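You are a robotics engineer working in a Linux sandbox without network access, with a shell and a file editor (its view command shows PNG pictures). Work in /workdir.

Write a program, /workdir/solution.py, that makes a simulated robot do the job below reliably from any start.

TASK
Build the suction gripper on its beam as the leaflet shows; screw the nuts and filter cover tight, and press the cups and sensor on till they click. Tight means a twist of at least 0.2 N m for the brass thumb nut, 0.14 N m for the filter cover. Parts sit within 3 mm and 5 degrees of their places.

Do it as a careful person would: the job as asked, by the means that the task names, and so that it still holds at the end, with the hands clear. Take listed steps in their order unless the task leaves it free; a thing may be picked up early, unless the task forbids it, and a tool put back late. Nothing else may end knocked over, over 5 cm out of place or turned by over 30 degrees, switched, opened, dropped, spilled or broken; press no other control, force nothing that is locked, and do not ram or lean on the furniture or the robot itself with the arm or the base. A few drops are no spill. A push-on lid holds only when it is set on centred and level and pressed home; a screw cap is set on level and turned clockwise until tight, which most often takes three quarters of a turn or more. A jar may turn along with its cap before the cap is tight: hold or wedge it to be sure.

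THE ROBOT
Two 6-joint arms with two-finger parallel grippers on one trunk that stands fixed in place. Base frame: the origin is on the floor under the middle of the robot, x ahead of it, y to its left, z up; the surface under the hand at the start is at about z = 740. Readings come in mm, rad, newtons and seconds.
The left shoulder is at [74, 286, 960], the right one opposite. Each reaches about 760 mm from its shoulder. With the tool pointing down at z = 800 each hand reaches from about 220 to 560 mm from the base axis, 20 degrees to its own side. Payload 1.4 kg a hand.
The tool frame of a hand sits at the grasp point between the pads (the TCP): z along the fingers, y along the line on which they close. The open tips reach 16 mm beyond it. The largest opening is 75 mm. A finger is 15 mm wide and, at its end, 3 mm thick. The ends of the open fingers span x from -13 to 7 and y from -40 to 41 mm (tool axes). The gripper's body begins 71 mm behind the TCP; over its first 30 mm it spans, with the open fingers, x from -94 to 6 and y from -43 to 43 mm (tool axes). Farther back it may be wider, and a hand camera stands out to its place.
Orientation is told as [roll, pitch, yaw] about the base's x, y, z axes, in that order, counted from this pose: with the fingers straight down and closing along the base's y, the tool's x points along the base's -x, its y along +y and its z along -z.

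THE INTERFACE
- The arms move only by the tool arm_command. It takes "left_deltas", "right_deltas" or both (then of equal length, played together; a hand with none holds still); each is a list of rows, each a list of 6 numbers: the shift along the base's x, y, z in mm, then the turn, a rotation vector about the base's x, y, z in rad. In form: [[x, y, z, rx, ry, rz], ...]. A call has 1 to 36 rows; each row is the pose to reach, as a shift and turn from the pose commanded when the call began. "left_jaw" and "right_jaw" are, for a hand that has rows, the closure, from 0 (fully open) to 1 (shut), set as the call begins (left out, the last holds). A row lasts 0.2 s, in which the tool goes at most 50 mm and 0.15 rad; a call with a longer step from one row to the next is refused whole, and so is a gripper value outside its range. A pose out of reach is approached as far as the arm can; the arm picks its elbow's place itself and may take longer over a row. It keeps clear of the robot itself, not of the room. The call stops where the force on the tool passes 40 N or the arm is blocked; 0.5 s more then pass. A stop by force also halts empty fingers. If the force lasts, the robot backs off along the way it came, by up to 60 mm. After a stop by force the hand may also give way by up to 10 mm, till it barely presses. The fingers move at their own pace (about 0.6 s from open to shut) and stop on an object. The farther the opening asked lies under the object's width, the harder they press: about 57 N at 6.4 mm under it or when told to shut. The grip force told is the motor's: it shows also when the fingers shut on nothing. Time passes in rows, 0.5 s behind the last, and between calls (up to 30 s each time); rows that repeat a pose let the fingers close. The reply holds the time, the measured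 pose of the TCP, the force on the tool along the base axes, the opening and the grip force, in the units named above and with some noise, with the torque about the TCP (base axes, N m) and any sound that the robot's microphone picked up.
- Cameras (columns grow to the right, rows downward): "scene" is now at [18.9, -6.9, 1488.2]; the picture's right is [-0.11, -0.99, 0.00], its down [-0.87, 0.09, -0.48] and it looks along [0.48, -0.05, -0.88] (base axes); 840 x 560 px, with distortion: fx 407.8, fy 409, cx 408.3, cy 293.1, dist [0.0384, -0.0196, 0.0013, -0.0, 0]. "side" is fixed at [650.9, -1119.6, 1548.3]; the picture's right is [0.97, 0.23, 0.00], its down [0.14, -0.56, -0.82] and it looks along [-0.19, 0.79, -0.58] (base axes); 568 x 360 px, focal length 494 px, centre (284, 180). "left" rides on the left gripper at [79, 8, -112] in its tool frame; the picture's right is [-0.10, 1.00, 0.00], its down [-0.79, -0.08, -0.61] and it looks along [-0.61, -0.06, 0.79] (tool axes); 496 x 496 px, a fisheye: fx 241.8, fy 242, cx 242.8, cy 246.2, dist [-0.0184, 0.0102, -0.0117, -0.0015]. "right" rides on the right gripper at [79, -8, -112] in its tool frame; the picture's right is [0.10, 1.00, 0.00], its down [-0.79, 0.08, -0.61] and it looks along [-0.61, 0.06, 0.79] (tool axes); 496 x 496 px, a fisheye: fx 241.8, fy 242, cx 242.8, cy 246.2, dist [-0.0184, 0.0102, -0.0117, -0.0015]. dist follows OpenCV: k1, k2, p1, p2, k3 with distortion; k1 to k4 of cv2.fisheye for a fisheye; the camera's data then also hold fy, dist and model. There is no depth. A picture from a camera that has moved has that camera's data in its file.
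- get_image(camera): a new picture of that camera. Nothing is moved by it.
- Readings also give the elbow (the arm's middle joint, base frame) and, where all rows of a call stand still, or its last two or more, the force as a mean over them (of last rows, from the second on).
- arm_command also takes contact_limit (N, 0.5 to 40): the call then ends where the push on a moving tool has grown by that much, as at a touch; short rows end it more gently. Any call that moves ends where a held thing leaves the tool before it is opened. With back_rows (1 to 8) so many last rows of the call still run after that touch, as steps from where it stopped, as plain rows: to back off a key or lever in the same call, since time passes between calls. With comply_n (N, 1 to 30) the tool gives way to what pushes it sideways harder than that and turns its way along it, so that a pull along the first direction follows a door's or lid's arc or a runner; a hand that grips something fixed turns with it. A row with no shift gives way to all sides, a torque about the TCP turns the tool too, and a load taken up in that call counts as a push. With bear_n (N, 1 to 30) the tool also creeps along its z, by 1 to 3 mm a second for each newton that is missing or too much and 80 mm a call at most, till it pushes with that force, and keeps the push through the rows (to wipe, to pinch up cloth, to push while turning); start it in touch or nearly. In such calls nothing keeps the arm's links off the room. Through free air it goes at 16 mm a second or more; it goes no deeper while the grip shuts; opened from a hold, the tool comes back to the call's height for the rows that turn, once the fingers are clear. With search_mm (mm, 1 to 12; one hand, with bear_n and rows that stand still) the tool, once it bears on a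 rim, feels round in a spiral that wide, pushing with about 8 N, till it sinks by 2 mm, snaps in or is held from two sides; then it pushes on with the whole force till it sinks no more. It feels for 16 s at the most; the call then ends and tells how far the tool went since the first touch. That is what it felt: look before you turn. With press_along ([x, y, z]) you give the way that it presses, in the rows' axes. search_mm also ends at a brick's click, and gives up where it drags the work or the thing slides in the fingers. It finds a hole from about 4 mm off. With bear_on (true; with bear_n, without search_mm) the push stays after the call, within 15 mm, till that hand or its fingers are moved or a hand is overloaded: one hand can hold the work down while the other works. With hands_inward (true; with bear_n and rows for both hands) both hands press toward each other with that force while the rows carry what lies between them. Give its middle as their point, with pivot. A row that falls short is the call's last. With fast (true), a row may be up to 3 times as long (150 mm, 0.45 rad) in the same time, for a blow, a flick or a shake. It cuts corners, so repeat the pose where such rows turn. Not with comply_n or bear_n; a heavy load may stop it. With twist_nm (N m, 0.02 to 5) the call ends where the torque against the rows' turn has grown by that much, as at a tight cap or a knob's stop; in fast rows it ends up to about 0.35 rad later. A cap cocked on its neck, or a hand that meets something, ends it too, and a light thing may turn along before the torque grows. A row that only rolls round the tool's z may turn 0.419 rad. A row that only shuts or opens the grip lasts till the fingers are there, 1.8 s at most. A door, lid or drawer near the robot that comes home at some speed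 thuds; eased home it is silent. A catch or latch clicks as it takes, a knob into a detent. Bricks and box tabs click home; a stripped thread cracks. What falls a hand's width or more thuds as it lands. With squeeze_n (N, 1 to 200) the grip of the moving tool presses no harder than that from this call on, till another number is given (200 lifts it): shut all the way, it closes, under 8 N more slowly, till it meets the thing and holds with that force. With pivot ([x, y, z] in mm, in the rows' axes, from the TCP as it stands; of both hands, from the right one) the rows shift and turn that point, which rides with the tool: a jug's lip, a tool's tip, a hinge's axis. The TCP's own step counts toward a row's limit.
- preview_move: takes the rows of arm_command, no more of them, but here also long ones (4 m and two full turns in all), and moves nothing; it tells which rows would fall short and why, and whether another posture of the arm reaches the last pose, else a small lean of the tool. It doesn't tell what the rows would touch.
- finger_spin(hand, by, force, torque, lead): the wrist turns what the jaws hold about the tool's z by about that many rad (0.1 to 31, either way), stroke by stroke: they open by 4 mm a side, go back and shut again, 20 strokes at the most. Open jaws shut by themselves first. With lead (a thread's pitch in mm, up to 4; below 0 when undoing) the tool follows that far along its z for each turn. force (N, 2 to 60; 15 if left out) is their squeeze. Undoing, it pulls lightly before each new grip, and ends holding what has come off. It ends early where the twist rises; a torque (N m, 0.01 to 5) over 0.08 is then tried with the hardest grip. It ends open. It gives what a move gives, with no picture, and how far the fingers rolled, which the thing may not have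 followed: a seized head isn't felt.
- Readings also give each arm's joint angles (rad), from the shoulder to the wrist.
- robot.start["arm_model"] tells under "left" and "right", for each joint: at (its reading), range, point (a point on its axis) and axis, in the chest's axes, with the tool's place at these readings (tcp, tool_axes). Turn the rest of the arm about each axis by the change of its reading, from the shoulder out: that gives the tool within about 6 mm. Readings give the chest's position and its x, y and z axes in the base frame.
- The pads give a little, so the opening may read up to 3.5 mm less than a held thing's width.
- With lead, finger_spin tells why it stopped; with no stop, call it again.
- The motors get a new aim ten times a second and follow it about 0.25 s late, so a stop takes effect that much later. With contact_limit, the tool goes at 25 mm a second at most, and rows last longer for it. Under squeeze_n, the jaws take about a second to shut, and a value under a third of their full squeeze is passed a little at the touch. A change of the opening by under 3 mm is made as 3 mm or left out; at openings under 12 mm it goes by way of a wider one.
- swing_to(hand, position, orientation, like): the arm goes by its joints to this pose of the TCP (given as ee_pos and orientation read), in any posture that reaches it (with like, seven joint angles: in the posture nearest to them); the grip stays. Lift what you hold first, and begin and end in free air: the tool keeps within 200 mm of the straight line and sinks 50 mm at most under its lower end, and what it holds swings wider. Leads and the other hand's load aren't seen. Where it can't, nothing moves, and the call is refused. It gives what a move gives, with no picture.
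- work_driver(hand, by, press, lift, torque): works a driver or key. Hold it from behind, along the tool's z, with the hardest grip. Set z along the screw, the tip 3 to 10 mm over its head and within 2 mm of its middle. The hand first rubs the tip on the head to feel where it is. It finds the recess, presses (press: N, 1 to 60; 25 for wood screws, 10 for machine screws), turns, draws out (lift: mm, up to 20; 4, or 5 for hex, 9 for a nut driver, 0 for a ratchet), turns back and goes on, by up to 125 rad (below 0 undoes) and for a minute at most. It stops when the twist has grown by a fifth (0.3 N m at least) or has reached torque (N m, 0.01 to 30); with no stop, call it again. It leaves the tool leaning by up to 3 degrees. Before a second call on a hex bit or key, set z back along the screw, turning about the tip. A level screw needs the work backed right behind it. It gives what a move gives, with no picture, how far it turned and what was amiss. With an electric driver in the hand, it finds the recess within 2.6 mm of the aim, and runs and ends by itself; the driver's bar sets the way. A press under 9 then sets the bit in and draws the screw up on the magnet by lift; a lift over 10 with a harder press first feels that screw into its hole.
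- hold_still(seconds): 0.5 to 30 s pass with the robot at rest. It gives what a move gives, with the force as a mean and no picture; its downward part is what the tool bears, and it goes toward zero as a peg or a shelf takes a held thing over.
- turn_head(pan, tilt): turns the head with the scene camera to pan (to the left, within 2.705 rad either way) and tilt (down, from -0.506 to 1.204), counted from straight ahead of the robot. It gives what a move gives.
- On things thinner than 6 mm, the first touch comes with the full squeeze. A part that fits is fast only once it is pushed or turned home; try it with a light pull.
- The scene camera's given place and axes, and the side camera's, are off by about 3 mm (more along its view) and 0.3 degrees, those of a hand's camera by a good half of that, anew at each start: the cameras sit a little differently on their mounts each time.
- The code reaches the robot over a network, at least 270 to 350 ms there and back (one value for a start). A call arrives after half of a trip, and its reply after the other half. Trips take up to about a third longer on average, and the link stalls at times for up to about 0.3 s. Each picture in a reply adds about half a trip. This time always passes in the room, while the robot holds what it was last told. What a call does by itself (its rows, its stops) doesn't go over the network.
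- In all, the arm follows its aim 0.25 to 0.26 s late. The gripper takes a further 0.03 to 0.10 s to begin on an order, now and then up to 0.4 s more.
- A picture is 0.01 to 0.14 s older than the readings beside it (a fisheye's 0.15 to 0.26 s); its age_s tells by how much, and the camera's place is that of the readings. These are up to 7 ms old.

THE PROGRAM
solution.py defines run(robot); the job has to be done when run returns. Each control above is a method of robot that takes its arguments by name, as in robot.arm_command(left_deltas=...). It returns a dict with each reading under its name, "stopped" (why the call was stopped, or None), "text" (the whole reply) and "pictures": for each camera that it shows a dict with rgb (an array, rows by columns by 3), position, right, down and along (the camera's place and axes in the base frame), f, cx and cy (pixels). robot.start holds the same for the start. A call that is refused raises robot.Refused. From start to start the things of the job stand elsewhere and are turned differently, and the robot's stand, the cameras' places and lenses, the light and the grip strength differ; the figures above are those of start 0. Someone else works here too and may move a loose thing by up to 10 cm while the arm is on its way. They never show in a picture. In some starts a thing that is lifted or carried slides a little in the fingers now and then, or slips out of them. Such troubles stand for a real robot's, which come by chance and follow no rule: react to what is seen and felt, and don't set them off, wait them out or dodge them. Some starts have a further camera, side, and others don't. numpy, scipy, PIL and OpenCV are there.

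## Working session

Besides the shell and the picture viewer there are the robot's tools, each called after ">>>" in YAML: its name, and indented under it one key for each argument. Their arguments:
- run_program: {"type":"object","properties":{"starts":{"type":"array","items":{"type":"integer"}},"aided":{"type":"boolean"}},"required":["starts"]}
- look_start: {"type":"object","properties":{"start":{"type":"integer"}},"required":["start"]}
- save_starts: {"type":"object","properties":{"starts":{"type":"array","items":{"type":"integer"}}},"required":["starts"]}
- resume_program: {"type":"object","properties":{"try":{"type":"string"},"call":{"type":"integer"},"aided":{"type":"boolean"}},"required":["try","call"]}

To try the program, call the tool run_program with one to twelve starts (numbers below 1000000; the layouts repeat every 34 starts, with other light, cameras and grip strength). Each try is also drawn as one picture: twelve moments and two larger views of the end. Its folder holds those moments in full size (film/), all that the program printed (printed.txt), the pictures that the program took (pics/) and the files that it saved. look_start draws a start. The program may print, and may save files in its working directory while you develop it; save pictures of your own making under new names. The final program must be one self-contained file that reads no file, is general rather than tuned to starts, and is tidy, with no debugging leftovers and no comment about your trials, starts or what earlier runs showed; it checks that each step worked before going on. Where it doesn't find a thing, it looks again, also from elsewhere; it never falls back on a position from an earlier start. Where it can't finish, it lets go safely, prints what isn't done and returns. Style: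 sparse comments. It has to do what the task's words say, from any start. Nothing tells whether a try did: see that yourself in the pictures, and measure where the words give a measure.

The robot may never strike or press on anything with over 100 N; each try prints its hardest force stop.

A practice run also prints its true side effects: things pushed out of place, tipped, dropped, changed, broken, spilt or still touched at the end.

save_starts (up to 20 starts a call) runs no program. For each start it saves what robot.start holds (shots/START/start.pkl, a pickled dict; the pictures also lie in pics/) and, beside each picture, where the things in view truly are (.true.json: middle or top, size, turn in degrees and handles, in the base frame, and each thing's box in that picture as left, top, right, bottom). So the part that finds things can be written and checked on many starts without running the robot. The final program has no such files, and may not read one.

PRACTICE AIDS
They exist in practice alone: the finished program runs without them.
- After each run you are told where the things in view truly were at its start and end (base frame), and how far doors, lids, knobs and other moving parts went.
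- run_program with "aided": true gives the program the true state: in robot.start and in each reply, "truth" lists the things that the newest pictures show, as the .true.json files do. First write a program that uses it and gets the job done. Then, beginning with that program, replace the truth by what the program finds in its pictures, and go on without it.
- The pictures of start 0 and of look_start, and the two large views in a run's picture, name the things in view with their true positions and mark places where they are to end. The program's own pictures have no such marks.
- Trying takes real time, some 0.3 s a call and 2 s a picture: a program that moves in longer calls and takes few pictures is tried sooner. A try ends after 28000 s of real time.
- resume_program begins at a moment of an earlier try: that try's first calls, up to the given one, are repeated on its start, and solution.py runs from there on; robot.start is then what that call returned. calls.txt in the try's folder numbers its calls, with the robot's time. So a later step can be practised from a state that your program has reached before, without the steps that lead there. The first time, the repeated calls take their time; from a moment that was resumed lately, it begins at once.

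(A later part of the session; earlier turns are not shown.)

View /workdir/tmp/a.png

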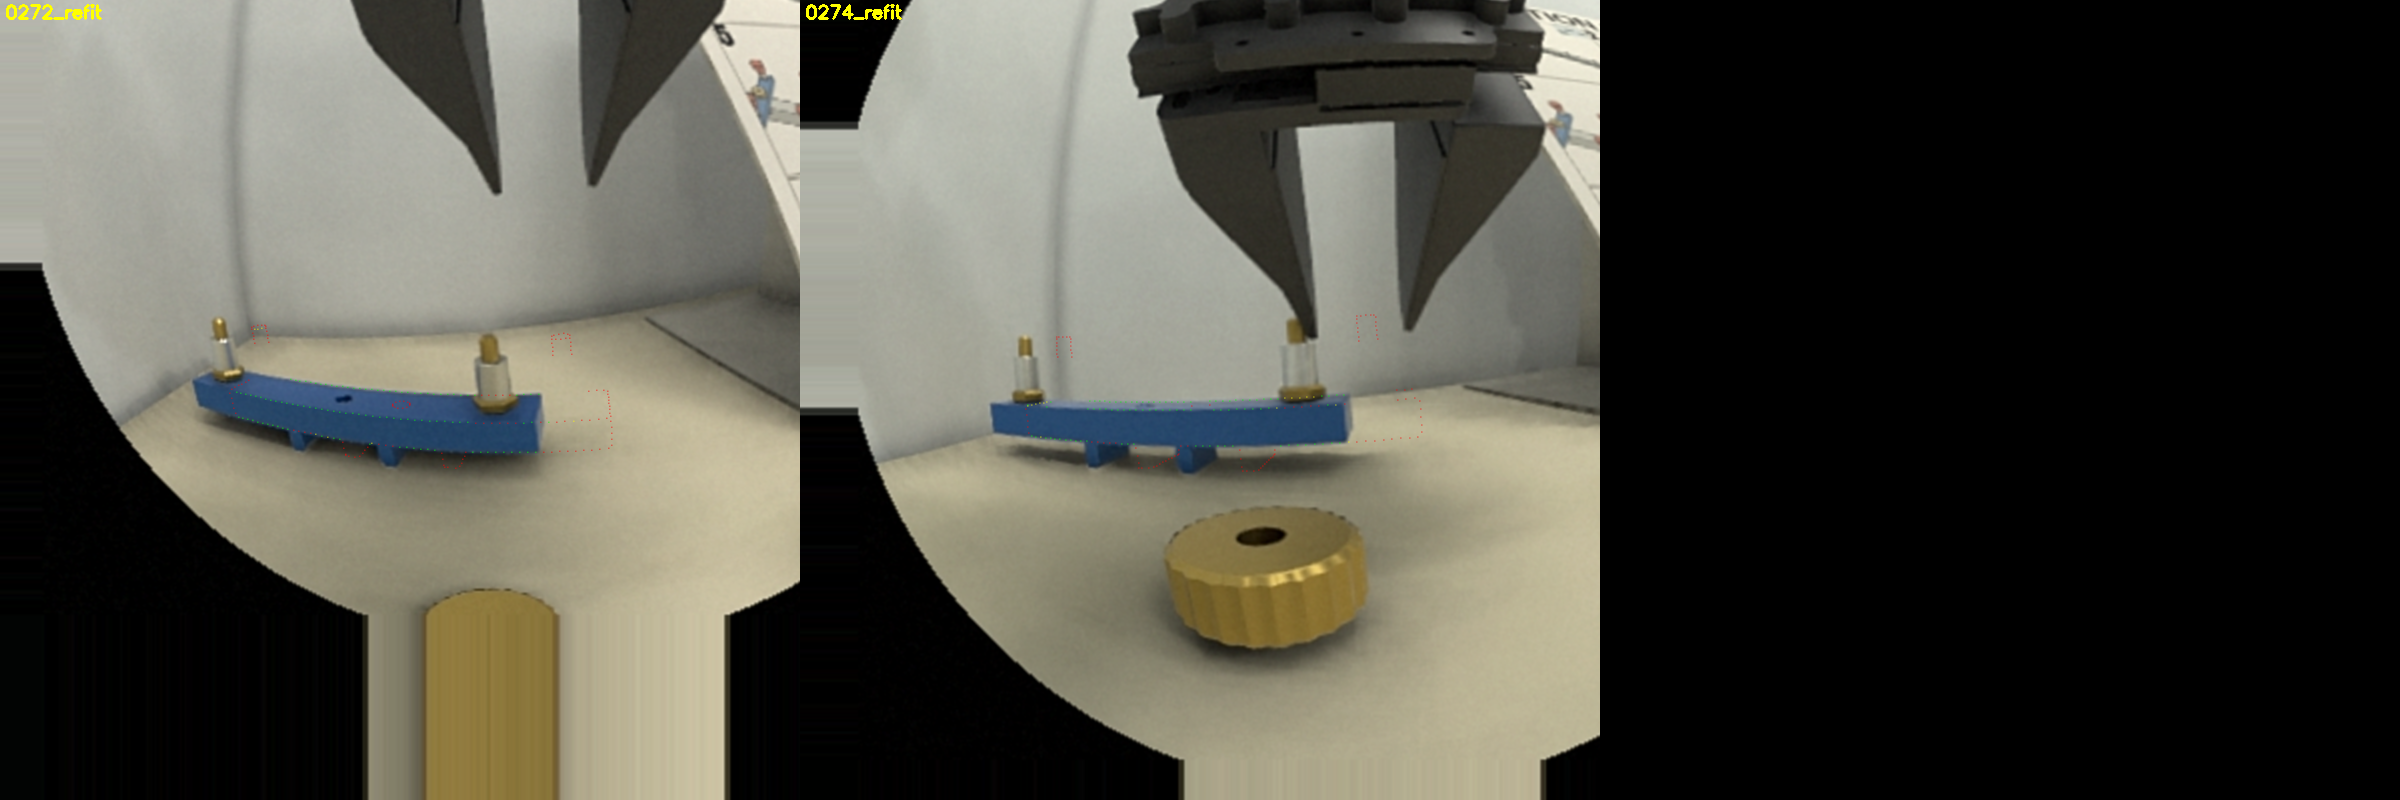

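```bash
cd /workdir; ls; wc -l src/*; df -h . | tail -1; cat src/60_job.py
```

```text
build.py
dev
exp
pics
runs
shots
solution.py
src
start0
tmp
   190 src/00_geom.py
   415 src/10_vision.py
   116 src/20_models.py
   434 src/30_arm.py
   299 src/40_world.py
   402 src/50_plan.py
   829 src/60_job.py
  2685 total
/dev/vda        252G   22G   60G  27% /


# ---------------------------------------------------------------- the job

SQUEEZE = {"cross arm": 200, "nut": 30, "cup": 200, "filter": 15, "cover": 25, "sensor": 45}
CUP_HOLD = 20.5     # opening that holds a cup without closing its bore
# Height over the seat on top of the pin, the drop that tells it has entered, and the push, turns and draw to feel with.
Feel = namedtuple("Feel", "rise drop force angles draw")
FEEL = {
    "cross arm": Feel(STUD_TOP - BEAM_TOP, 5.0, 3, (0.2, -0.2, 0.1, 0), 2.5),
    "nut": Feel(12.5, 3.0, 3, (0.2, -0.15, 0.2, 0), 3.5),
    "cup": Feel(NIPPLE_TOP - NIPPLE_FOOT, 2.6, 0, (), 0),
    "filter": Feel(FILTER_PIN - FILTER_SEAT, 2.5, 3, (0.15, -0.15, 0), 2.0),
    "cover": Feel(FILTER_SEAT - COVER_SEAT, -1.5, 3, (0.2, -0.2, 0), 1.0),
    "sensor": Feel(SENSOR_PIN - BEAM_TOP, 3.0, 3, (0.07, -0.07, 0.04, 0), 2.0),
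}
# How far a hole may be from where it is seen, and how far off it still takes its pin: along and across the heading.
CAPTURE = {"cup": ((1.0, 0.35), (1.0, 0.45)), "sensor": ((1.3, 0.5), (1.3, 0.7))}
LOOSE_HEIGHT = {"cross arm": 2, "nut": 9, "cup": 6.5, "filter": 2.5, "cover": 9, "sensor": 4.5}   # when just set on
TIGHT = {"nut": 0.2, "cover": 0.14}


class Search:
    """Where a hole may lie from where it is seen, along and across the hand's heading; each miss narrows it."""

    STEP = 0.125
    OFFSETS = np.stack(np.meshgrid(np.arange(-5, 5.1, STEP), np.arange(-3, 3.1, STEP), indexing="ij"), -1)

    def __init__(self, middle, spread, reach):
        self.odds, self.reach = (1 + norm((self.OFFSETS - middle) / spread, axis=-1)**2 / 4)**-3, reach

    def aim(self):
        return self.OFFSETS[lowest_index(-gaussian_filter(self.odds, 0.7 * np.array(self.reach) / self.STEP))]

    def miss(self, offset, side):
        """Notes a miss, and on which side along the heading the hole was felt to be, if on any."""
        self.odds *= 1 - 0.8 * np.exp(-norm((self.OFFSETS - offset) / self.reach, axis=-1)**4)
        self.odds *= 1 + 0.85 * side * np.tanh((self.OFFSETS[..., 0] - offset[0]) / 0.5 - side)


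class Job:
    def __init__(self, robot):
        self.robot, self.arms, self.world = robot, [Arm(robot, name) for name in SIDE], None
        self.unparked, self.active = list(self.arms), None
        self.held = self.hold = self.hold_doubt = self.range_doubt = self.handle = None
        self.bias, self.sought, self.last_seen, self.attempt = {}, 0, None, None

    # ---- moving

    def park(self, arm):
        target = tool_pose(PARK * [1, -SIDE[arm.name], 1], 0, 0.1)
        if self.world is None:
            arm.glide(target)
        else:
            self.fly(arm, target)
        self.unparked.remove(arm)

    def travel(self, arm, target, opening=None):
        for other in [other for other in self.unparked if other is not arm]:
            self.park(other)
        self.unparked, self.active = [arm], arm
        self.fly(arm, target, opening)

    def approach(self, arm, point, heading, lean):
        """Notes what is being tried, so that another way is preferred if it fails."""
        self.attempt = arm, (point, heading, lean)

    def fly(self, arm, target, opening=None):
        """Lifts the hand, swings it over whatever lies between and lowers it to the target."""
        start, centre, relief = arm.tool, shoulder(arm.name), Relief(self.world)
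        cloud = hand_cloud(arm.name, round(max(arm.opening, opening or 0)))
        if self.held:
            cloud = np.vstack([cloud, apply(self.hold, self.held.shape.edges(UP)[0])])
        a, b = (bearing(T[:3, 3] - centre) for T in (start, target))
        A, B, step = turned(start, -a, centre), turned(target, -b, centre), gap(start, target)
        turn = yaw_of(B) - yaw_of(A)
        shares = np.linspace(0, 1, int(max(norm(step[:3]) / 25, norm(step[3:]) / 0.1, abs(turn) / 0.1)) + 2)
        path = np.array([self.reachable(arm, turned(blend(A, B, t, turn), a + t * (b - a), centre), cloud) for t in shares])
        need = maximum_filter1d(path[:, 2, 3] + 16 - relief.headroom(path, cloud), 5)
        need = np.minimum(np.maximum.accumulate(need), np.maximum.accumulate(need[::-1])[::-1])
        path = [self.reachable(arm, raised(T, max(z - T[2, 3], 0)), cloud) for T, z in zip(path, need)]
        if path[0][2, 3] > start[2, 3] + 8:
            arm.glide(raised(start, min(25, path[0][2, 3] - start[2, 3])), path[0], speed=110, free=False)
        if path[-1][2, 3] > target[2, 3] + 8:
            arm.glide(*path[1:], opening=opening)
            arm.glide(target, speed=110)
        else:
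            arm.glide(*path[1:-1], target, opening=opening)

    def reachable(self, arm, T, cloud):
        """The pose, moved off the wall and toward or from the shoulder as far as it has to be."""
        T = shifted(T, [0, min(self.world.wall - 12 - apply(T, cloud)[:, 1].max(), 0), 0])
        way = unit((T[:3, 3] - shoulder(arm.name)) * [1, 1, 0])
        shifts = np.arange(0, 150, 3).repeat(2) * np.tile([-1, 1], 50)
        poses = shifted(np.tile(T, (len(shifts), 1, 1)), np.outer(shifts, way))
        return poses[np.minimum(arm.slack(poses), 0.12).argmax()]

    def rise(self, arm, height):
        cloud, start = hand_cloud(arm.name, round(arm.opening)), arm.tool
        arm.glide(raised(start, height / 2), self.reachable(arm, raised(start, height), cloud), speed=60, free=False)
        if height > 15 and arm.tool[2, 3] < start[2, 3] + 0.35 * height:
            raise Trouble(f"the {arm.name} hand is held down")

    # ---- looking

    def follow(self):
        if self.held:
            self.held.T = self.active.tool @ self.hold

    def look(self, arm):
        view = arm.picture()
        view.balance(self.world.beam.p)
        self.follow()
        C0 = view.C
        marks = self.world.marks
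        view.score = arm.calibrate(view, marks, self.world.bodies(*marks) + [self.held] * bool(self.held))
        note('look', arm.name, view.score, deg(gap(C0, view.C)))
        self.follow()
        return view

    def find_beam(self):
        score, beam = find_beam(View(self.robot.start["pictures"]["scene"]))
        for pan in (0.0, -0.3, 0.3):
            if score > 0.45:
                break
            for arm in list(self.unparked):
                self.park(arm)
            self.robot.turn_head(pan=pan, tilt=1.0)
            score, beam = find_beam(View(self.robot.get_image(camera="scene")["pictures"]["scene"]))
        note('beam', score, beam and beam.p)
        if score < 0.35:
            raise Trouble("the beam was not found")
        return beam

    def survey(self, shift=0.0):
        """Pictures of the whole table from both hands."""
        views, beam = [], self.world.beam.p
        for arm in sorted(self.arms, key=lambda arm: arm not in self.unparked):
            side = -SIDE[arm.name]
            stations = [(-150, 170, 960, -0.2, 5), (-190, 310, 940, 0, -8), (-190, 80, 940, -0.3, -8), (-50, 170, 900, -0.9, 25),
                        (-40, 170, 900, 0.6, 25), (10, 310, 920, 0, 12), (0, 90, 910, -0.4, 15)]
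            for x, y, z, heading, lean in stations:
                poses = [tool_pose((beam[0] + x, beam[1] + side * y, z), side * (heading + shift), rad(more))
                         for more in range(lean, 50, 3)]
                self.travel(arm, next((T for T in poses if arm.slack(T) > 0.3), max(poses, key=arm.slack)), 75)
                view = self.look(arm)
                snap('survey', view, [self.world.beam])
                view = view if view.score else self.look(arm)
                if view.score:
                    views.append(view)
        if len(views) < 4:
            raise Trouble("the hands' cameras do not find the beam")
        return views

    def begin(self):
        beam = self.find_beam()
        for arm in self.arms:
            score, seat = arm.seat_camera(View(self.robot.start["pictures"][arm.name]))
            note('seat', arm.name, score)
            arm.seat = seat if score > 0.35 else arm.seat
        if self.arms[0] in self.unparked:
            self.park(self.arms[0])
        self.world = World(beam)
        views = self.survey()
        self.world.map_table(views)
        self.world.search(views)

    def inspect(self, point):
        """Close pictures of a place from three sides."""
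        relief, views = Relief(self.world), []
        point = np.r_[point[:2], TABLE + 125]
        tables = [(rate(arm, relief, point, HEADINGS, [75]) + 0.5 * (arm is not self.active), arm) for arm in self.arms]
        costs, arm = min(tables, key=lambda table: table[0].min())
        while not np.isfinite(costs.min()) and point[0] > 200:
            point = point - [25, 0, 0]
            costs = rate(arm, relief, point, HEADINGS, [75])
        costs = costs + 2 * lean_cost(LEANS + rad(18))
        for _ in range(3):
            i, k = lowest_index(costs)
            if np.isfinite(costs[i, k]):
                self.travel(arm, grasp_pose(point, HEADINGS[i], LEANS[k]), 75)
                views.append(self.look(arm))
                snap('inspect', views[-1], self.world.loose + self.world.fitted, self.world.bodies())
            costs = costs + 10 * np.exp(-(wrap(HEADINGS - HEADINGS[i]) / rad(40))**2)[:, None]
        return views

    def find_missing(self, kind):
        """Looks for lost parts: where one was last seen, then all over the table."""
        def lost():
            return sum(map(self.world.missing, NEEDED))

        def lacking():
            return lost() > self.sought or not any(part.kind == kind for part in self.world.loose)

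        if lacking() and self.last_seen is not None:
            self.look_closer(self.inspect(self.last_seen))
        for shift in (0.3, -0.3):
            if lacking():
                self.world.search(self.survey(shift))
            for spot in self.world.suspects()[:2]:
                if lacking():
                    self.look_closer(self.inspect(spot))
        for part in [part for part in self.world.loose if not part.inspected and (part.score < 0.35 or not part.upright)]:
            views, part.inspected = self.inspect(part.centre), True
            self.world.loose.remove(part)
            if not any(norm(found.centre - part.centre) < 30 for found in self.look_closer(views)):
                self.world.loose += [part] * bool(self.world.missing(part.kind))
        self.sought, self.last_seen = lost(), None

    def look_closer(self, views):
        found = self.world.search(views)
        for part in found:
            part.inspected = True
        return found

    def refit(self, arm, view, part):
        """Fits a loose part anew in a view, or gives it up as lost."""
        S = np.diag([part.doubt, part.doubt, 0.1] + [1e-4 if part.upright else 0.03] * 2
                    + [1e-4 if part.upright and part.kind in ROUND else 0.03 * part.doubt])**2
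        S[:3, :3] += arm.doubt_at(view, part.centre)
        others = self.world.around(part) + [self.held] * bool(self.held)
        fit = view.fit([part], others, S, (6, 4, 3, 2, 2), part.centre)
        S[:2, :2] += 25 * np.eye(2)
        for shift in [0 * UP] + [9 * rz(angle)[:, 0] for angle in HEADINGS[::8]]:
            if fit.score < (0.3 if shift.any() else 0.55):
                wide = view.fit([part], others, S, (14, 10, 6, 4, 3, 2, 2), part.centre, np.r_[shift, 0, 0, 0])
                fit = wide if wide.score > fit.score + 0.12 else fit
        note('  refit', part.kind, fit.score, int(fit.count), deg(fit.x), part.centre)
        snap('refit', view, [part.moved(fit.D)], others)
        if self.world.absent(view, part, fit) or (fit.score < 0.2 and fit.count > 40 and not part.inspected):
            self.lose(part)
        if fit.score > 0.25 and fit.count > 15:
            part.T, part.doubt = fit.D @ part.T, min(part.doubt, 0.8)
        if self.turn_over(view, part, fit):
            raise Moved(f"the {part.kind} lies the other way up")

    def turn_over(self, view, part, fit):
        """Takes a part to lie end for end if that suits the view far better. Returns whether it does."""
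        if part.kind == "sensor" and fit.score > 0.25 and seam(view, part) < -0.04:
            part.T = part.flipped.T
            return True
        if fit.score > 0.5 or part.kind in ("cross arm", "filter", "sensor"):
            return False
        other = part.flipped
        spread = [2, 2, 1.5] + [0.02 if part.upright else 0.1] * 3
        flip = view.fit([other], self.world.around(part), spread, (6, 4, 3, 2, 2), other.centre)
        note('  flipped?', flip.score, int(flip.count))
        if flip.score < max(fit.score + 0.2, 0.5) or flip.count < 40:
            return False
        part.T = flip.D @ other.T
        return True

    def lose(self, part):
        self.world.loose.remove(part)
        self.last_seen = part.centre
        raise Moved(f"the {part.kind} is not where it was")

    def sight(self, arm, seat=None):
        """Measures how the held part sits in the fingers, and where a cup's pin is. Returns the view."""
        view, part = self.look(arm), self.held
        others, R, across = self.world.around(part), np.kron(np.eye(2), arm.tool[:3, :3]), arm.tool[:3, 1]
        slips = np.array([np.r_[0.7 * UP, 0, 0, 0], np.r_[0.3 * across, 0, 0, 0], np.r_[0, 0, 0, 0.012 * across]])
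        S = R @ self.hold_doubt @ R.T + slips.T @ slips + np.diag([0.08] * 3 + [0.003] * 3)**2
        # A cup's size in the picture tells its range poorly, and shows it too far when seen from the side.
        ray = np.r_[unit(part.centre - view.eye), 0, 0, 0] * (part.kind == "cup")
        blur, too_far = self.range_doubt**2 * np.outer(ray, ray), ray * np.interp(-ray[2], [0.36, 0.54, 0.7], [3.3, 2.2, 0.3])
        seen = [Body(IN_HAND[part.kind], part.T)]
        fit = view.fit(seen, others, S + blur, (5, 3, 3, 2), part.centre)
        note('  held', part.kind, fit.score, int(fit.count), deg(fit.x), arm.opening, 'range', ray @ (fit.x - too_far), ray[2])
        for turns, needed in zip(((0, -0.15, 0.15), (-0.8, -0.45, 0.45, 0.8)), (0.72, 0.6) if part.kind == "cup" else (0.55, 0.3)):
            if fit.score < needed:
                wide = S + np.diag([1.5] * 3 + [0.02] * 3)**2 + (slips.T * [20, 1, (95 * turns[-1])**2]) @ slips
                starts = [np.r_[0, 0, dz, turn * across] for dz in (0, -4, 4) for turn in turns]
                slid = max((view.fit(seen, others, wide + blur, (10, 7, 5, 3, 3, 2), part.centre, x) for x in starts),
                           key=lambda f: f.score)
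                note('  slid?', slid.score, int(slid.count), deg(slid.x))
                if slid.score > max(fit.score + 0.12, 0.43 + 0.15 * turns[-1]) and slid.score * slid.count > fit.score * fit.count:
                    fit, S = slid, wide
< truncated lines 299-543 >
...ening, true_of(self.held))
            return stand[2] < height and norm(stand[:2] / (6.0, 3.2)) < 1 and tilt < 0.12

        if abs(heading_and_lean(self.goal(move, 0))[1] - move.end_lean) > rad(14):
            raise Moved(f"the {kind} has turned in the fingers")
        start = offset + [feel.draw / 2 + 0.5, 0]
        arm.glide(self.goal(move, feel.rise + 3.2, start), speed=40)
        for again in (True, False):
            arm.settle(self.goal(move, feel.rise + 1.8, start), (0.6, 0.35, 0.8, 0.02), self.hold[:3, 3], 5)
            if again:
                self.sight(arm)
        over = self.standing(move)
        note('hover', offset, over, np.degrees(self.held.T[:3, 2] @ rz(move.end_heading))[:2], true_of(self.held))
        arm.twirl(self.goal(move, feel.rise, start), self.foot, 2.3, feel.force, feel.angles, feel.draw)
        note('read', self.standing(move))
        if not sunk(feel.rise - feel.drop):
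            tried = (over + self.standing(move))[:2] / 2
            self.rise(arm, max(feel.rise + 4 - self.standing(move)[2], 4))
            return (offset + tried) / 2, 0
        if kind in ("cross arm", "filter", "sensor"):
            self.lower(move)
            if not sunk(LOOSE_HEIGHT[kind] + 1):
                raise Trouble(f"the {kind} does not go down its pin")
        return None

    def lower(self, move):
        """Pushes the held part down its pin, and works it to and fro where it catches."""
        arm, kind = move.hold.arm, move.seat.kind
        if kind == "cross arm":
            arm.push([self.goal(move, 9)], self.foot, 4)
        for sway, forces in ((0, (4, 7)), (3, (4, 7)), (5, (7, 12))):
            if sway:
                height, ways = self.standing(move)[2] + 1, np.array([(1, 0), (-1, 0), (0, 0), (0, 0.6), (0, -0.6), (0, 0)])
                arm.push([self.goal(move, height, sway * way) for way in ways], self.foot, 2)
            for force in forces:
                arm.push([self.goal(move, 0)], self.foot, force)
                note('push', sway, self.standing(move), arm.force @ rz(move.end_heading))
            if self.standing(move)[2] < LOOSE_HEIGHT[kind]:
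                return

    def insert(self, move):
        """Feels the held part onto its pin and lets it go there."""
        arm, seat, kind = move.hold.arm, move.seat, move.seat.kind
        seat.T, snaps, clear = seat.home, arm.snaps, 29 if kind == "cover" else FEEL[kind].rise
        self.approach(arm, seat.p, move.end_heading, move.end_lean)
        self.travel(arm, self.goal(move, clear + 14))
        self.check_base(self.sight(arm, seat), seat)
        if kind in ("cover", "cup"):
            arm.glide(self.goal(move, clear + 4.5, (0.8, 0)), speed=40)
            self.sight(arm, seat)
        if kind == "cover":
            arm.settle(self.goal(move, clear + 3), (0.8, 0.8, 1.5, 0.02), self.hold[:3, 3])
        bias = self.bias.setdefault((arm.name, kind), np.array([1.0 if kind == "sensor" else 0.2, 0]))
        offset = self.bias.get((arm.name, seat), bias)
        search = Search(offset, *CAPTURE.get(kind, ((2.0, 0.8), (2.0, 1.3))))
        for _ in range(14 if kind == "cup" else 10):
            missed = self.tap(move, offset) if kind == "cup" else self.twirl(move, offset)
            if missed is None:
                break
            search.miss(*missed)
            offset = search.aim()
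            self.bias[arm.name, seat] = (bias + offset) / 2 + [0.3 * missed[1], 0]
        else:
            del self.bias[arm.name, seat]
            raise Trouble(f"the {kind} does not find its pin")
        bias += 0.3 * (offset - bias)
        clicked = kind == "sensor" and (arm.snaps > snaps or arm.snap_down(self.foot, rz(move.end_heading)[:, 0]))
        self.release(arm, self.handle.width + 12)
        seat.T, seat.filled = raised(seat.home, {"nut": 6, "cover": 6, "cup": 1.5, "sensor": 1.5 * (not clicked)}.get(kind, 0)), True
        self.rise(arm, 32)
        height = self.measure(arm, seat)
        if height is None or height > LOOSE_HEIGHT[kind] or tilt_of(seat.T) > (0.06 if kind == "cross arm" else 0.2):
            self.examine(seat)
        if clicked or kind in ("cross arm", "filter"):
            seat.T, seat.fast = seat.home, True

    def check_base(self, view, seat):
        """Makes sure that what a nut or the cover is to hold down is still there."""
        for base in self.world.fitted if seat.kind in TIGHT else ():
            if norm(base.p[:2] - seat.p[:2]) < 5:
                fit = view.fit([base], self.world.around(base) + [self.held], [1, 1, 1, 0.01, 0.01, 0.03], (4, 3, 2))
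                note('  base', base.kind, fit.score, int(fit.count), deg(fit.x))
                if fit.score < 0.2 and fit.count > 40:
                    base.fast = False
                    self.examine(base)
                    base.T, base.fast = base.home, True
                    raise Moved(f"the {base.kind} was in doubt")

    def examine(self, seat):
        """Looks at a doubtful part from all sides, and counts it loose or lost unless it sits on its seat."""
        views, others, tried = self.inspect(seat.p), self.world.around(seat), []
        for height in (0, 4, 8, FEEL[seat.kind].rise):
            part = Part(seat.kind, raised(seat.home, height))
            spread = [1.0, 1.0, 2.0, 0.05, 0.05, 1e-4 if seat.kind in ROUND else 0.04]
            locate(views, part, others, spread, (5, 3, 2))
            tried.append((locate(views, part, others, spread, (3, 2)), part))
        score, part = max(tried, key=lambda t: t[0])
        off = gap(seat.home, part.T)
        note('examine', seat.kind, score, deg(off))
        if score > 0.35 and off[2] < LOOSE_HEIGHT[seat.kind] and norm(off[:2]) < 2.5 and tilt_of(part.T) < 0.22 and seat.tries < 7:
            seat.T = part.T
            return
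        seat.filled, seat.tries, seat.T, self.last_seen = False, 0, seat.home, seat.p
        if score > 0.35:
            part.inspected = True
            self.world.loose.append(part)
        else:
            self.look_closer(views)
        raise Trouble(f"the {seat.kind} does not sit on its seat")

    def screw(self, seat):
        handle = HANDLES[seat.kind][0]
        opening, home = handle.width + 13, seat.home[:3, 3]
        arm, lean, first, last = Planner(self.world, self.arms).sweep(seat, opening)
        sweep, middle, feed = first - last, (first + last) / 2, (1.0 if seat.kind == "nut" else 1.6) / (2 * np.pi)
        note('screw', seat.kind, arm.name, np.degrees([lean, first, last]))

        def at(heading):
            return grasp_pose(home + UP * (height + handle.point[2]), heading, lean)

        def turn(to, opening, wait, force=0.0, **options):
            heading = middle + wrap(yaw_of(arm.tool) - middle)
            reply = arm.stroke(at(heading), home, to - heading, opening, wait, force, **options)
            return reply["stopped"], wrap(yaw_of(arm.tool) - middle) + middle - heading

        def measured():
            arm.grip(opening, 3)
            found = self.measure(arm, seat)
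            if found is None:
                self.rise(arm, 35)
                self.examine(seat)
            return np.clip(seat.p[2] - home[2], 0, 9)

        height, budget = np.clip(seat.p[2] - home[2], 0, 9), 12 * 2 * np.pi
        self.approach(arm, home, middle, lean)
        self.travel(arm, raised(at(first), 35), opening)
        height = measured()
        arm.glide(at(first), speed=50)
        arm.settle(at(first), point=GRIP)
        unseen = 0.0
        while budget > 0:
            stopped, angle = turn(last, 0, 5, 3 * (height > 4.5), squeeze_n=20, twist_nm=0.15)
            note('stroke', np.degrees(angle), (apply(arm.tool, GRIP) - home) @ rz(middle), arm.force, arm.twist_about(home), arm.opening, height)
            budget, unseen, height = budget - sweep, unseen - angle, max(height + feed * angle, 0)
            if stopped or unseen > (2.5 if height > 4.5 else 7):
                arm.relax()
                height, unseen = measured(), 0.0
            if stopped and height > 2.5:
                turn(middle, opening, 1)
                turn(first, 0, 5, squeeze_n=20)
            elif stopped:
                turn(min(middle + rad(25), first), opening, 1)
                arm.settle(at(yaw_of(arm.tool)), (0.7, 0.7, 1, 0.03), GRIP)
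                seat.fast = self.tighten(arm, home, 1.5 * TIGHT[seat.kind] + 0.13 + 0.15 * np.sin(abs(lean)))
                arm.relax()
                if seat.fast:
                    break
            turn(first, opening, 3)
        arm.grip(opening, 3)
        self.rise(arm, 32)
        height = self.measure(arm, seat)
        seat.fast = seat.fast and height is not None and height < 2.5
        if not seat.fast:
            self.examine(seat)
            raise Trouble(f"the {seat.kind} is not tight")
        seat.T = seat.home

    @staticmethod
    def tighten(arm, centre, torque):
        """Turns in small steps with the hardest grip. Returns whether the torque was reached."""
        arm.grip(0, 6, squeeze_n=200)
        start, twists = arm.tool, [0]
        for angle in rad(np.arange(4, 49, 4)):
            reply = arm.send(arm.commands_for([turned(start, -angle, centre)])[0] * 4)
            twists.append(arm.twist_about(centre))
            note('  tighten', np.degrees([angle, yaw_of(arm.tool) - yaw_of(start)]), twists[-1], arm.force, arm.opening)
            if reply["stopped"] or np.mean(twists[-2:]) > torque or twists[-1] > torque + 0.1:
                return not reply["stopped"]
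        return False

    def press(self, seat):
        """Presses a part home with the shut fingers."""
        top = seat.shape.hull[:, 2].max()
        arm, heading, lean = Planner(self.world, self.arms).stance(seat.home[:3, 3] + UP * top, seat)
        note('press', seat.kind, arm.name, np.degrees([heading, lean]))
        ahead, seat.tries = (0.5, -1, 2, -2)[seat.tries % 4], seat.tries + 1

        def above(height):
            point = np.r_[seat.home[:2, 3], seat.p[2] + top + height] + rz(heading)[:, 0] * ahead
            return grasp_pose(point, heading, lean, TIP)

        self.approach(arm, seat.p, heading, lean)
        self.travel(arm, above(18))
        arm.grip(0, 4, squeeze_n=10)
        self.look(arm)
        arm.glide(above(3), speed=40)
        arm.settle(above(2), (0.8, 0.6, 1, 0.03), TIP)
        note('above', (apply(arm.tool, TIP) - seat.home[:3, 3]) @ rz(heading), seat.p[2] - seat.home[2, 3])
        arm.send(arm.dip_commands(apply(arm.tool, TIP), 6))
        note('touch', (apply(arm.tool, TIP) - seat.home[:3, 3]) @ rz(heading))
        outward = unit((seat.p - seat.parent.p) * [1, 1, 0]) if seat.kind == "cup" else rz(heading)[:, 0]
        seat.fast = arm.snap_down(apply(arm.tool, TIP), outward)
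        self.rise(arm, 20)
        arm.grip(50, 3)
        seat.T = seat.home
        height = self.measure(arm, seat)
        note('pressed', seat.fast, height, true_of(seat))
        if not seat.fast or height is None:
            seat.fast = False
            self.examine(seat)
            raise Trouble(f"the {seat.kind} did not click")
        seat.T = seat.home

    # ---- the whole

    def step(self, kind):
        """Does the next thing toward fitting all parts of a kind."""
        for part in [part for part in self.world.loose if part.centre[2] > TABLE + BEAM_TOP]:
            move = Planner(self.world, self.arms).clearing(part)
            if move.part is not None:
                return self.carry_out(move)
        for seat in self.world.fitted:
            if not seat.fast and seat.kind in TIGHT:
                return self.screw(seat)
            if not seat.fast and seat.kind in ("cup", "sensor"):
                return self.press(seat)
        self.find_missing(kind)
        parts = [part for part in self.world.loose if part.kind == kind]
        if not parts:
            raise Trouble(f"no {kind} was found")
        move = Planner(self.world, self.arms).next_move(kind)
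        if move.part is None:
            self.lose(parts[0])
        return self.carry_out(move)

    def carry_out(self, move):
        note('=====', describe(move))
        self.pick(move)
        return (self.rake if move.raked else self.insert if move.seat else self.put)(move)

    def recover(self):
        """Lifts the hand clear and sets down what it still holds."""
        arm = self.active
        arm.unsettle(0.08)
        if platform_gap(apply(arm.tool, hand_cloud(arm.name, round(arm.opening)))).min() < 12:
            arm.send([arm.reading_for(shifted(arm.tool, [15, 0, 25]))] * 4)
        arm.relax()
        height = np.clip(900 - arm.tool[2, 3], 2, 30)
        try:
            self.rise(arm, height)
        except Trouble:
            self.last_seen, self.held = arm.tool[:3, 3], None
            arm.grip(min(arm.opening + 12, 75))
            self.rise(arm, height)
        if self.held:
            self.sight(arm)
            move = Planner(self.world, self.arms).unloading(arm, self.held, self.handle)
            if move.part is None:
                raise Trouble(f"no place for the {self.held.kind}")
            note('===== unload', describe(move))
            self.put(move)

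    def build(self):
        self.begin()
        steps, setbacks, shaken = Counter(), Counter(), False
        while shaken or not all(seat.fast for seat in self.world.seats):
            kind = next((seat.kind for seat in self.world.seats if not seat.fast), "sensor")
            steps[kind], self.attempt = steps[kind] + 1, None
            checkpoint(self, shaken)
            if steps[kind] > 50 + 12 * NEEDED[kind] or setbacks[kind] > 12 + 2 * NEEDED[kind]:
                raise Trouble(f"the {kind} takes too many tries")
            try:
                if shaken:
                    self.recover()
                else:
                    self.step(kind)
                shaken = False
            except (Trouble, self.robot.Refused) as trouble:
                note('TROUBLE', repr(trouble))
                setbacks[kind], shaken = setbacks[kind] + 1, True
                if self.attempt and not isinstance(trouble, Moved):
                    self.attempt[0].failures.append(self.attempt[1])

    def withdraw(self):
        """Lets go of anything held, low over the table, and takes the hands away."""
        for _ in range(3):
            try:
                if self.held:
                    self.recover()
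                for arm in list(self.unparked):
                    self.park(arm)
                return
            except (Trouble, self.robot.Refused):
                continue


def run(robot):
    robot = tap(robot)
    job = Job(robot)
    job = restored(job)
    try:
        job.build()
    except (Trouble, robot.Refused) as trouble:
        print("Stopped:", trouble)
    job.withdraw()
    left = [seat.kind for seat in job.world.seats if not seat.fast] if job.world else list(NEEDED)
    print("Not done: " + ", ".join(left) if left else "The suction gripper is built.")
```

```bash
cd /workdir; sed -n 296,548p src/60_job.py
```

```text
            pin_fit = max((view.fit([pin], [part], [1.0] * 3 + [1e-4] * 3, (4, 3, 3), start=np.r_[side * across, 0, 0, 0])
                           for side in (0, -1.5, 1.5)), key=lambda f: f.score)
            note('  pin', pin_fit.score, int(pin_fit.count), pin_fit.x[:3] @ rz(yaw_of(arm.tool)))
            if pin_fit.score > 0.55 and pin_fit.count > 8:
                seat.T = shifted(seat.home, pin_fit.x[:3] - ray * (ray @ pin_fit.x[:3]))
        return view

    def touch(self, arm, error):
        """Corrects the hold from a touch that shows the held part to be so much higher than it was thought."""
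        up = np.r_[arm.tool[2, :3], 0, 0, 0]
        gain = self.hold_doubt @ up / (up @ self.hold_doubt @ up + 0.5**2)
        self.hold = twist(gain * error, apply(self.hold, self.held.shape.centre)) @ self.hold
        self.hold_doubt, self.range_doubt = self.hold_doubt - np.outer(gain, up @ self.hold_doubt), 7.0

    def measure(self, arm, seat):
        """Fits a part that was set on its seat. Returns its height over the seat, or None where it isn't there."""
        view, others = self.look(arm), self.world.around(seat)
        spread = [0.6, 0.6, 3, 0.04, 0.04, 1e-4 if seat.kind in ROUND else 0.03]
        if seat.kind == "cross arm":
            spread[3:5] = 0.02, 0.02
        starts = [np.r_[0, 0, dz, 0, 0, 0] for dz in (0, -3, 3)]
        fit = max((view.fit([seat], others, spread, (5, 3, 2, 2), start=x) for x in starts), key=lambda f: f.score)
        snap('measure', view, [seat.moved(fit.D)], others)
        note('  measure', seat.kind, fit.score, int(fit.count), deg(gap(seat.home, fit.D @ seat.T)))
        if self.world.absent(view, seat, fit) or (fit.score < 0.25 and fit.count > 40):
            return None
        seat.T = fit.D @ seat.T if fit.score > 0.25 else seat.T
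        return seat.p[2] - seat.home[2, 3]

    # ---- handling

    def review(self, arm, part):
        """Looks at a part that the hand is about to touch, and at its neighbours."""
        view = self.look(arm)
        self.refit(arm, view, part)
        for gone in self.world.recheck(view, part.centre, part):
            self.last_seen = gone.centre
            raise Moved("a part nearby has been moved")

    def pick(self, move):
        part, arm, handle = move.part, move.hold.arm, move.hold.handle

        def grasp():
            point, headings = closings(part, handle)
            return grasp_pose(point, headings[abs(wrap(headings - move.heading)).argmin()], move.lean, handle.reach, handle.roll)

        def in_sight(height):
            eye = (raised(grasp(), height) @ arm.mount)[:3, 3]
            return np.mean(cast([part] + self.world.around(part), eye, unit(inner - eye))[2] == 0)

        inner = apply(part.T, part.shape.centre + 0.7 * (part.shape.hull - part.shape.centre))
        heights = [h for h in (45, 65, 85, 105) if h == 45 or arm.slack(raised(grasp(), h)) > 0.06]
        over = max(heights, key=lambda h: min(in_sight(h), 0.75))
        cloud = hand_cloud(arm.name, round(move.hold.opening))
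        self.approach(arm, move.hold.point, move.heading, move.lean)
        self.travel(arm, self.reachable(arm, raised(grasp(), over), cloud), move.hold.opening)
        for height in (13, 0):
            before = part.centre
            self.review(arm, part)
            if norm(part.centre - before) > 4 and Relief(self.world, [part]).clearance(grasp()[None], cloud)[0] < 1.5:
                raise Moved(f"no room for the fingers at the {part.kind}")
            lead = [raised(grasp(), min(over - 5, 40))] if norm(part.centre - before) > 3 and height else []
            arm.glide(*lead, raised(grasp(), height), speed=80 if height else 50)
        if arm.settle(grasp(), (1.0, 1.0, 0.8, 0.02), handle.reach) > 5:
            raise Trouble(f"the hand does not get to the {part.kind}")
        note('at grasp', deg(gap(grasp(), arm.tool)))
        soft = part.kind == "cup"
        arm.grip(CUP_HOLD if soft else 0, 6, squeeze_n=SQUEEZE[part.kind])
        for _ in range(3):
            if soft and abs(arm.opening - CUP_HOLD + 0.2) > 0.45:
                arm.grip(CUP_HOLD + 7)
                arm.grip(CUP_HOLD, 5)
        note('closed', arm.opening, arm.reply[arm.name + '_grip_force'], true_of(part))
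        if arm.reply[arm.name + "_grip_force"] > 25 if soft else not handle.width - 4.5 < arm.opening < handle.width + 3:
            arm.grip(move.hold.opening)
            part.doubt = 4.0
            raise Trouble(f"the fingers did not take the {part.kind}")
        self.world.loose.remove(part)
        self.held, self.handle, self.hold = part, handle, self.squared(part, handle, inv(arm.tool) @ part.T)
        self.hold_doubt, self.range_doubt, arm.slip = np.diag([1.4, 0.8, 1.2, 0.02, 0.025, 0.02])**2, 3.0, None

    @staticmethod
    def squared(part, handle, hold):
        """A part's pose in the tool's axes once the fingers have centred it and turned it square."""
        R, point = hold[:3, :3], apply(hold, handle.point)
        if handle.axis is None:
            R = expm(-np.arcsin(R[1, 2]) * unit(np.cross(R[:, 2], [0, 1, 0]))) @ R
            R = R @ rz(np.arctan2(-R[1, 0], R[1, 1])) if part.kind in ROUND else R
        else:
            across = R[:, handle.axis] * np.sign(R[1, handle.axis])
            R = expm(np.cross(across, [0, 1, 0])) @ R
        return pose(R, point * [1, 0, 1] - R @ handle.point)

    def release(self, arm, opening):
        arm.relax()
        self.follow()
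        self.held = None
        arm.grip(opening, 4)

    def put(self, move):
        arm, part = move.hold.arm, self.held

        def goal(height):
            T = grasp_pose(np.r_[move.spot, TABLE], move.end_heading, move.end_lean, self.handle.reach)
            lowest = min(apply(T @ self.hold, part.shape.hull)[:, 2].min(), apply(T, hand_cloud(arm.name, 30))[:, 2].min() - 1)
            return raised(T, TABLE + height - lowest)

        self.approach(arm, move.spot, move.end_heading, move.end_lean)
        self.travel(arm, goal(20))
        self.sight(arm)
        arm.glide(goal(2.5), speed=50)
        arm.settle(goal(2), (3, 3, 1, 0.05), GRIP, 3)
        arm.send(arm.dip_commands(apply(arm.tool, GRIP), 3))
        note('put', apply(arm.tool @ self.hold, part.shape.hull)[:, 2].min(), arm.force)
        self.release(arm, move.hold.opening)
        R = part.T[:3, :3]
        if part.kind in ROUND and abs(R[2, 2]) < 0.7:
            R = rz(bearing(R[:, 2])) @ ry(rad(84 if part.kind == "cup" else 90))
        else:
            k = abs(R[2]).argmax()
            axis = np.cross(R[:, k] * np.sign(R[2, k]), UP)
            R = expm(unit(axis) * np.arcsin(norm(axis))) @ R
        swing = 0.6 * (R - part.T[:3, :3]) @ part.shape.centre
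        part = self.world.resting(part.kind, R, (part.centre + swing)[:2])
        part.doubt = 3.0
        self.world.loose.append(part)
        self.rise(arm, 40)
        self.refit(arm, self.look(arm), part)
        part.doubt, part.inspected = 2.5, not part.upright

    def rake(self, move):
        """Pulls a far part nearer with the held cross arm, and sets that down again."""
        arm, part, pull = move.hold.arm, move.raked, norm(move.spot - move.raked.centre[:2])

        def over(height, back=0.0):
            return self.goal(move._replace(seat=astride(part, move.end_heading)), height, (-back, 0))

        self.approach(arm, over(0)[:3, 3], move.end_heading, move.end_lean)
        self.travel(arm, over(32))
        for height in (17, 12):
            self.refit(arm, self.sight(arm), part)
            arm.glide(over(height), speed=50)
        arm.settle(over(12), (1.2, 1.5, 2, 0.03), self.hold[:3, 3], 4)
        arm.glide(over(0), speed=30, free=False)
        arm.settle(over(0), (2, 2, 1.5, 0.03), self.hold[:3, 3], 2)
        note('rake', (self.foot - astride(part, move.end_heading).p) @ rz(move.end_heading), arm.force, true_of(part))
        snap('rake', self.look(arm), [self.held, part], self.world.around(part))
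        arm.glide(over(0, pull), speed=35, free=False)
        part.T = shifted(part.T, (self.foot - part.centre) * [1, 1, 0] + 3 * rz(move.end_heading)[:, 0])
        part.doubt, part.inspected = 4.0, False
        note('raked', (self.foot - astride(part, move.end_heading).p) @ rz(move.end_heading), part.centre, true_of(part))
        self.rise(arm, 32)
        self.refit(arm, self.sight(arm), part)
        self.recover()

    def goal(self, move, height, offset=(0, 0)):
        """The tool's pose that has the held part over its seat, offset along and across the heading."""
        seat, grip = move.seat, inv(self.hold)
        if seat.kind in ROUND:
            S = pose(rz(move.end_heading - yaw_of(grip)), seat.p)
        else:
            S = min((seat.T @ pose(rz(turn)) for turn in (0, np.pi)), key=lambda S: abs(wrap(yaw_of(S @ grip) - move.end_heading)))
        return shifted(S @ grip, rz(move.end_heading) @ [*offset, height])

    @property
    def foot(self):
        return apply(self.active.tool, self.hold[:3, 3])

    def standing(self, move):
        """The held part's foot from its seat: along the heading, across it and up."""
        return (self.foot - move.seat.p) @ rz(move.end_heading)

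    def tap(self, move, offset):
        """Lowers a cup on its pin by the shoulder alone. Returns None if it went on, else what the miss tells."""
        arm, top = move.hold.arm, FEEL["cup"].rise - 0.4
        slant = arm.slant(self.foot)
        for _ in range(4):
            hover = self.goal(move, top + 4, offset + 4 * slant)
            if abs(heading_and_lean(hover)[1] - move.end_lean) > rad(11):
                raise Moved("the cup has turned in the fingers")
            if tilt_of(self.held.T) > rad(3.5):
                arm.glide(raised(hover, 2), speed=40)
            arm.settle(hover, (0.45, 0.18, 2.0, 0.035), self.hold[:3, 3], 4, slant)
            self.sight(arm, move.seat)
            *over, height = self.standing(move)
            tried = over - slant * (height - top)
            if (abs(tried - offset) < (0.65, 0.27)).all():
                break
        note('hover', offset, tried, self.standing(move), np.degrees(self.held.T[:3, 2] @ rz(move.end_heading))[:2], true_of(self.held))
        heights, axis = [], self.held.T[:3, 2]
        for depth, limit in ((height - top + 5.5, 4.3), (5.0, 5.6)):
            arm.send(arm.dip_commands(self.foot, depth))
            self.sight(arm, move.seat)
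            stand, ray = self.standing(move), (self.foot - (arm.tool @ arm.mount)[:3, 3]) @ rz(move.end_heading)
            level = stand[2] - stand[0] * ray[2] / ray[0]      # errors of range cancel in this
            tipped = (self.held.T[:3, 2] - axis) @ rz(move.end_heading)[:, 0]
            note('TAP', offset, tried, stand, level, np.degrees(self.held.T[:3, 2] @ rz(move.end_heading))[:2], true_of(self.held))
            if level < limit and (tilt_of(self.held.T) > rad(10) or self.held.score < 0.55):
                raise Moved("the cup has slid off its pin")
            if level < limit and norm(stand[:2]) < 3:
                return None
            heights.append(stand[2])
            if level > 6.8 and (stand[2] < top + 1.2 or abs(tipped) > rad(3)):
                break
        side, error = -np.sign(tipped) * (abs(tipped) > rad(3)), top + 3 * abs(tipped) - stand[2]
        if -(4.2 if np.ptp(heights) < 1.2 else 2.5) < error < 2.5 and (level > 6.5 or abs(stand[0]) > 2) and side * error >= 0:
            self.touch(arm, error)
            tried = tried + (self.standing(move) - stand)[:2]
            note('touched', tried)
        self.lift_off(move)
        return tried, side

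    def lift_off(self, move):
        arm = move.hold.arm
        for _ in range(3):
            short = FEEL[move.seat.kind].rise + 3 - self.standing(move)[2]
            if short > 1:
                arm.send(arm.dip_commands(self.foot, -short))
        arm.relax()

    def twirl(self, move, offset):
        """Works the held part onto its pin, drawing it across it. Returns None if it went on, else what the miss tells."""
        arm, kind, feel = move.hold.arm, move.seat.kind, FEEL[move.seat.kind]

        def sunk(height):
            self.sight(arm, move.seat)
            stand, tilt = self.standing(move), tilt_of(self.held.T)
            note('twirl', kind, stand, np.degrees(tilt), arm.force @ rz(move.end_heading), arm.opening, true_of(self.held))
            return stand[2] < height and norm(stand[:2] / (6.0, 3.2)) < 1 and tilt < 0.12

        if abs(heading_and_lean(self.goal(move, 0))[1] - move.end_lean) > rad(14):
            raise Moved(f"the {kind} has turned in the fingers")
        start = offset + [feel.draw / 2 + 0.5, 0]
        arm.glide(self.goal(move, feel.rise + 3.2, start), speed=40)
        for again in (True, False):
            arm.settle(self.goal(move, feel.rise + 1.8, start), (0.6, 0.35, 0.8, 0.02), self.hold[:3, 3], 5)
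            if again:
                self.sight(arm)
        over = self.standing(move)
        note('hover', offset, over, np.degrees(self.held.T[:3, 2] @ rz(move.end_heading))[:2], true_of(self.held))
        arm.twirl(self.goal(move, feel.rise, start), self.foot, 2.3, feel.force, feel.angles, feel.draw)
        note('read', self.standing(move))
        if not sunk(feel.rise - feel.drop):
            tried = (over + self.standing(move))[:2] / 2
            self.rise(arm, max(feel.rise + 4 - self.standing(move)[2], 4))
            return (offset + tried) / 2, 0
        if kind in ("cross arm", "filter", "sensor"):
            self.lower(move)
            if not sunk(LOOSE_HEIGHT[kind] + 1):
                raise Trouble(f"the {kind} does not go down its pin")
        return None

    def lower(self, move):
```

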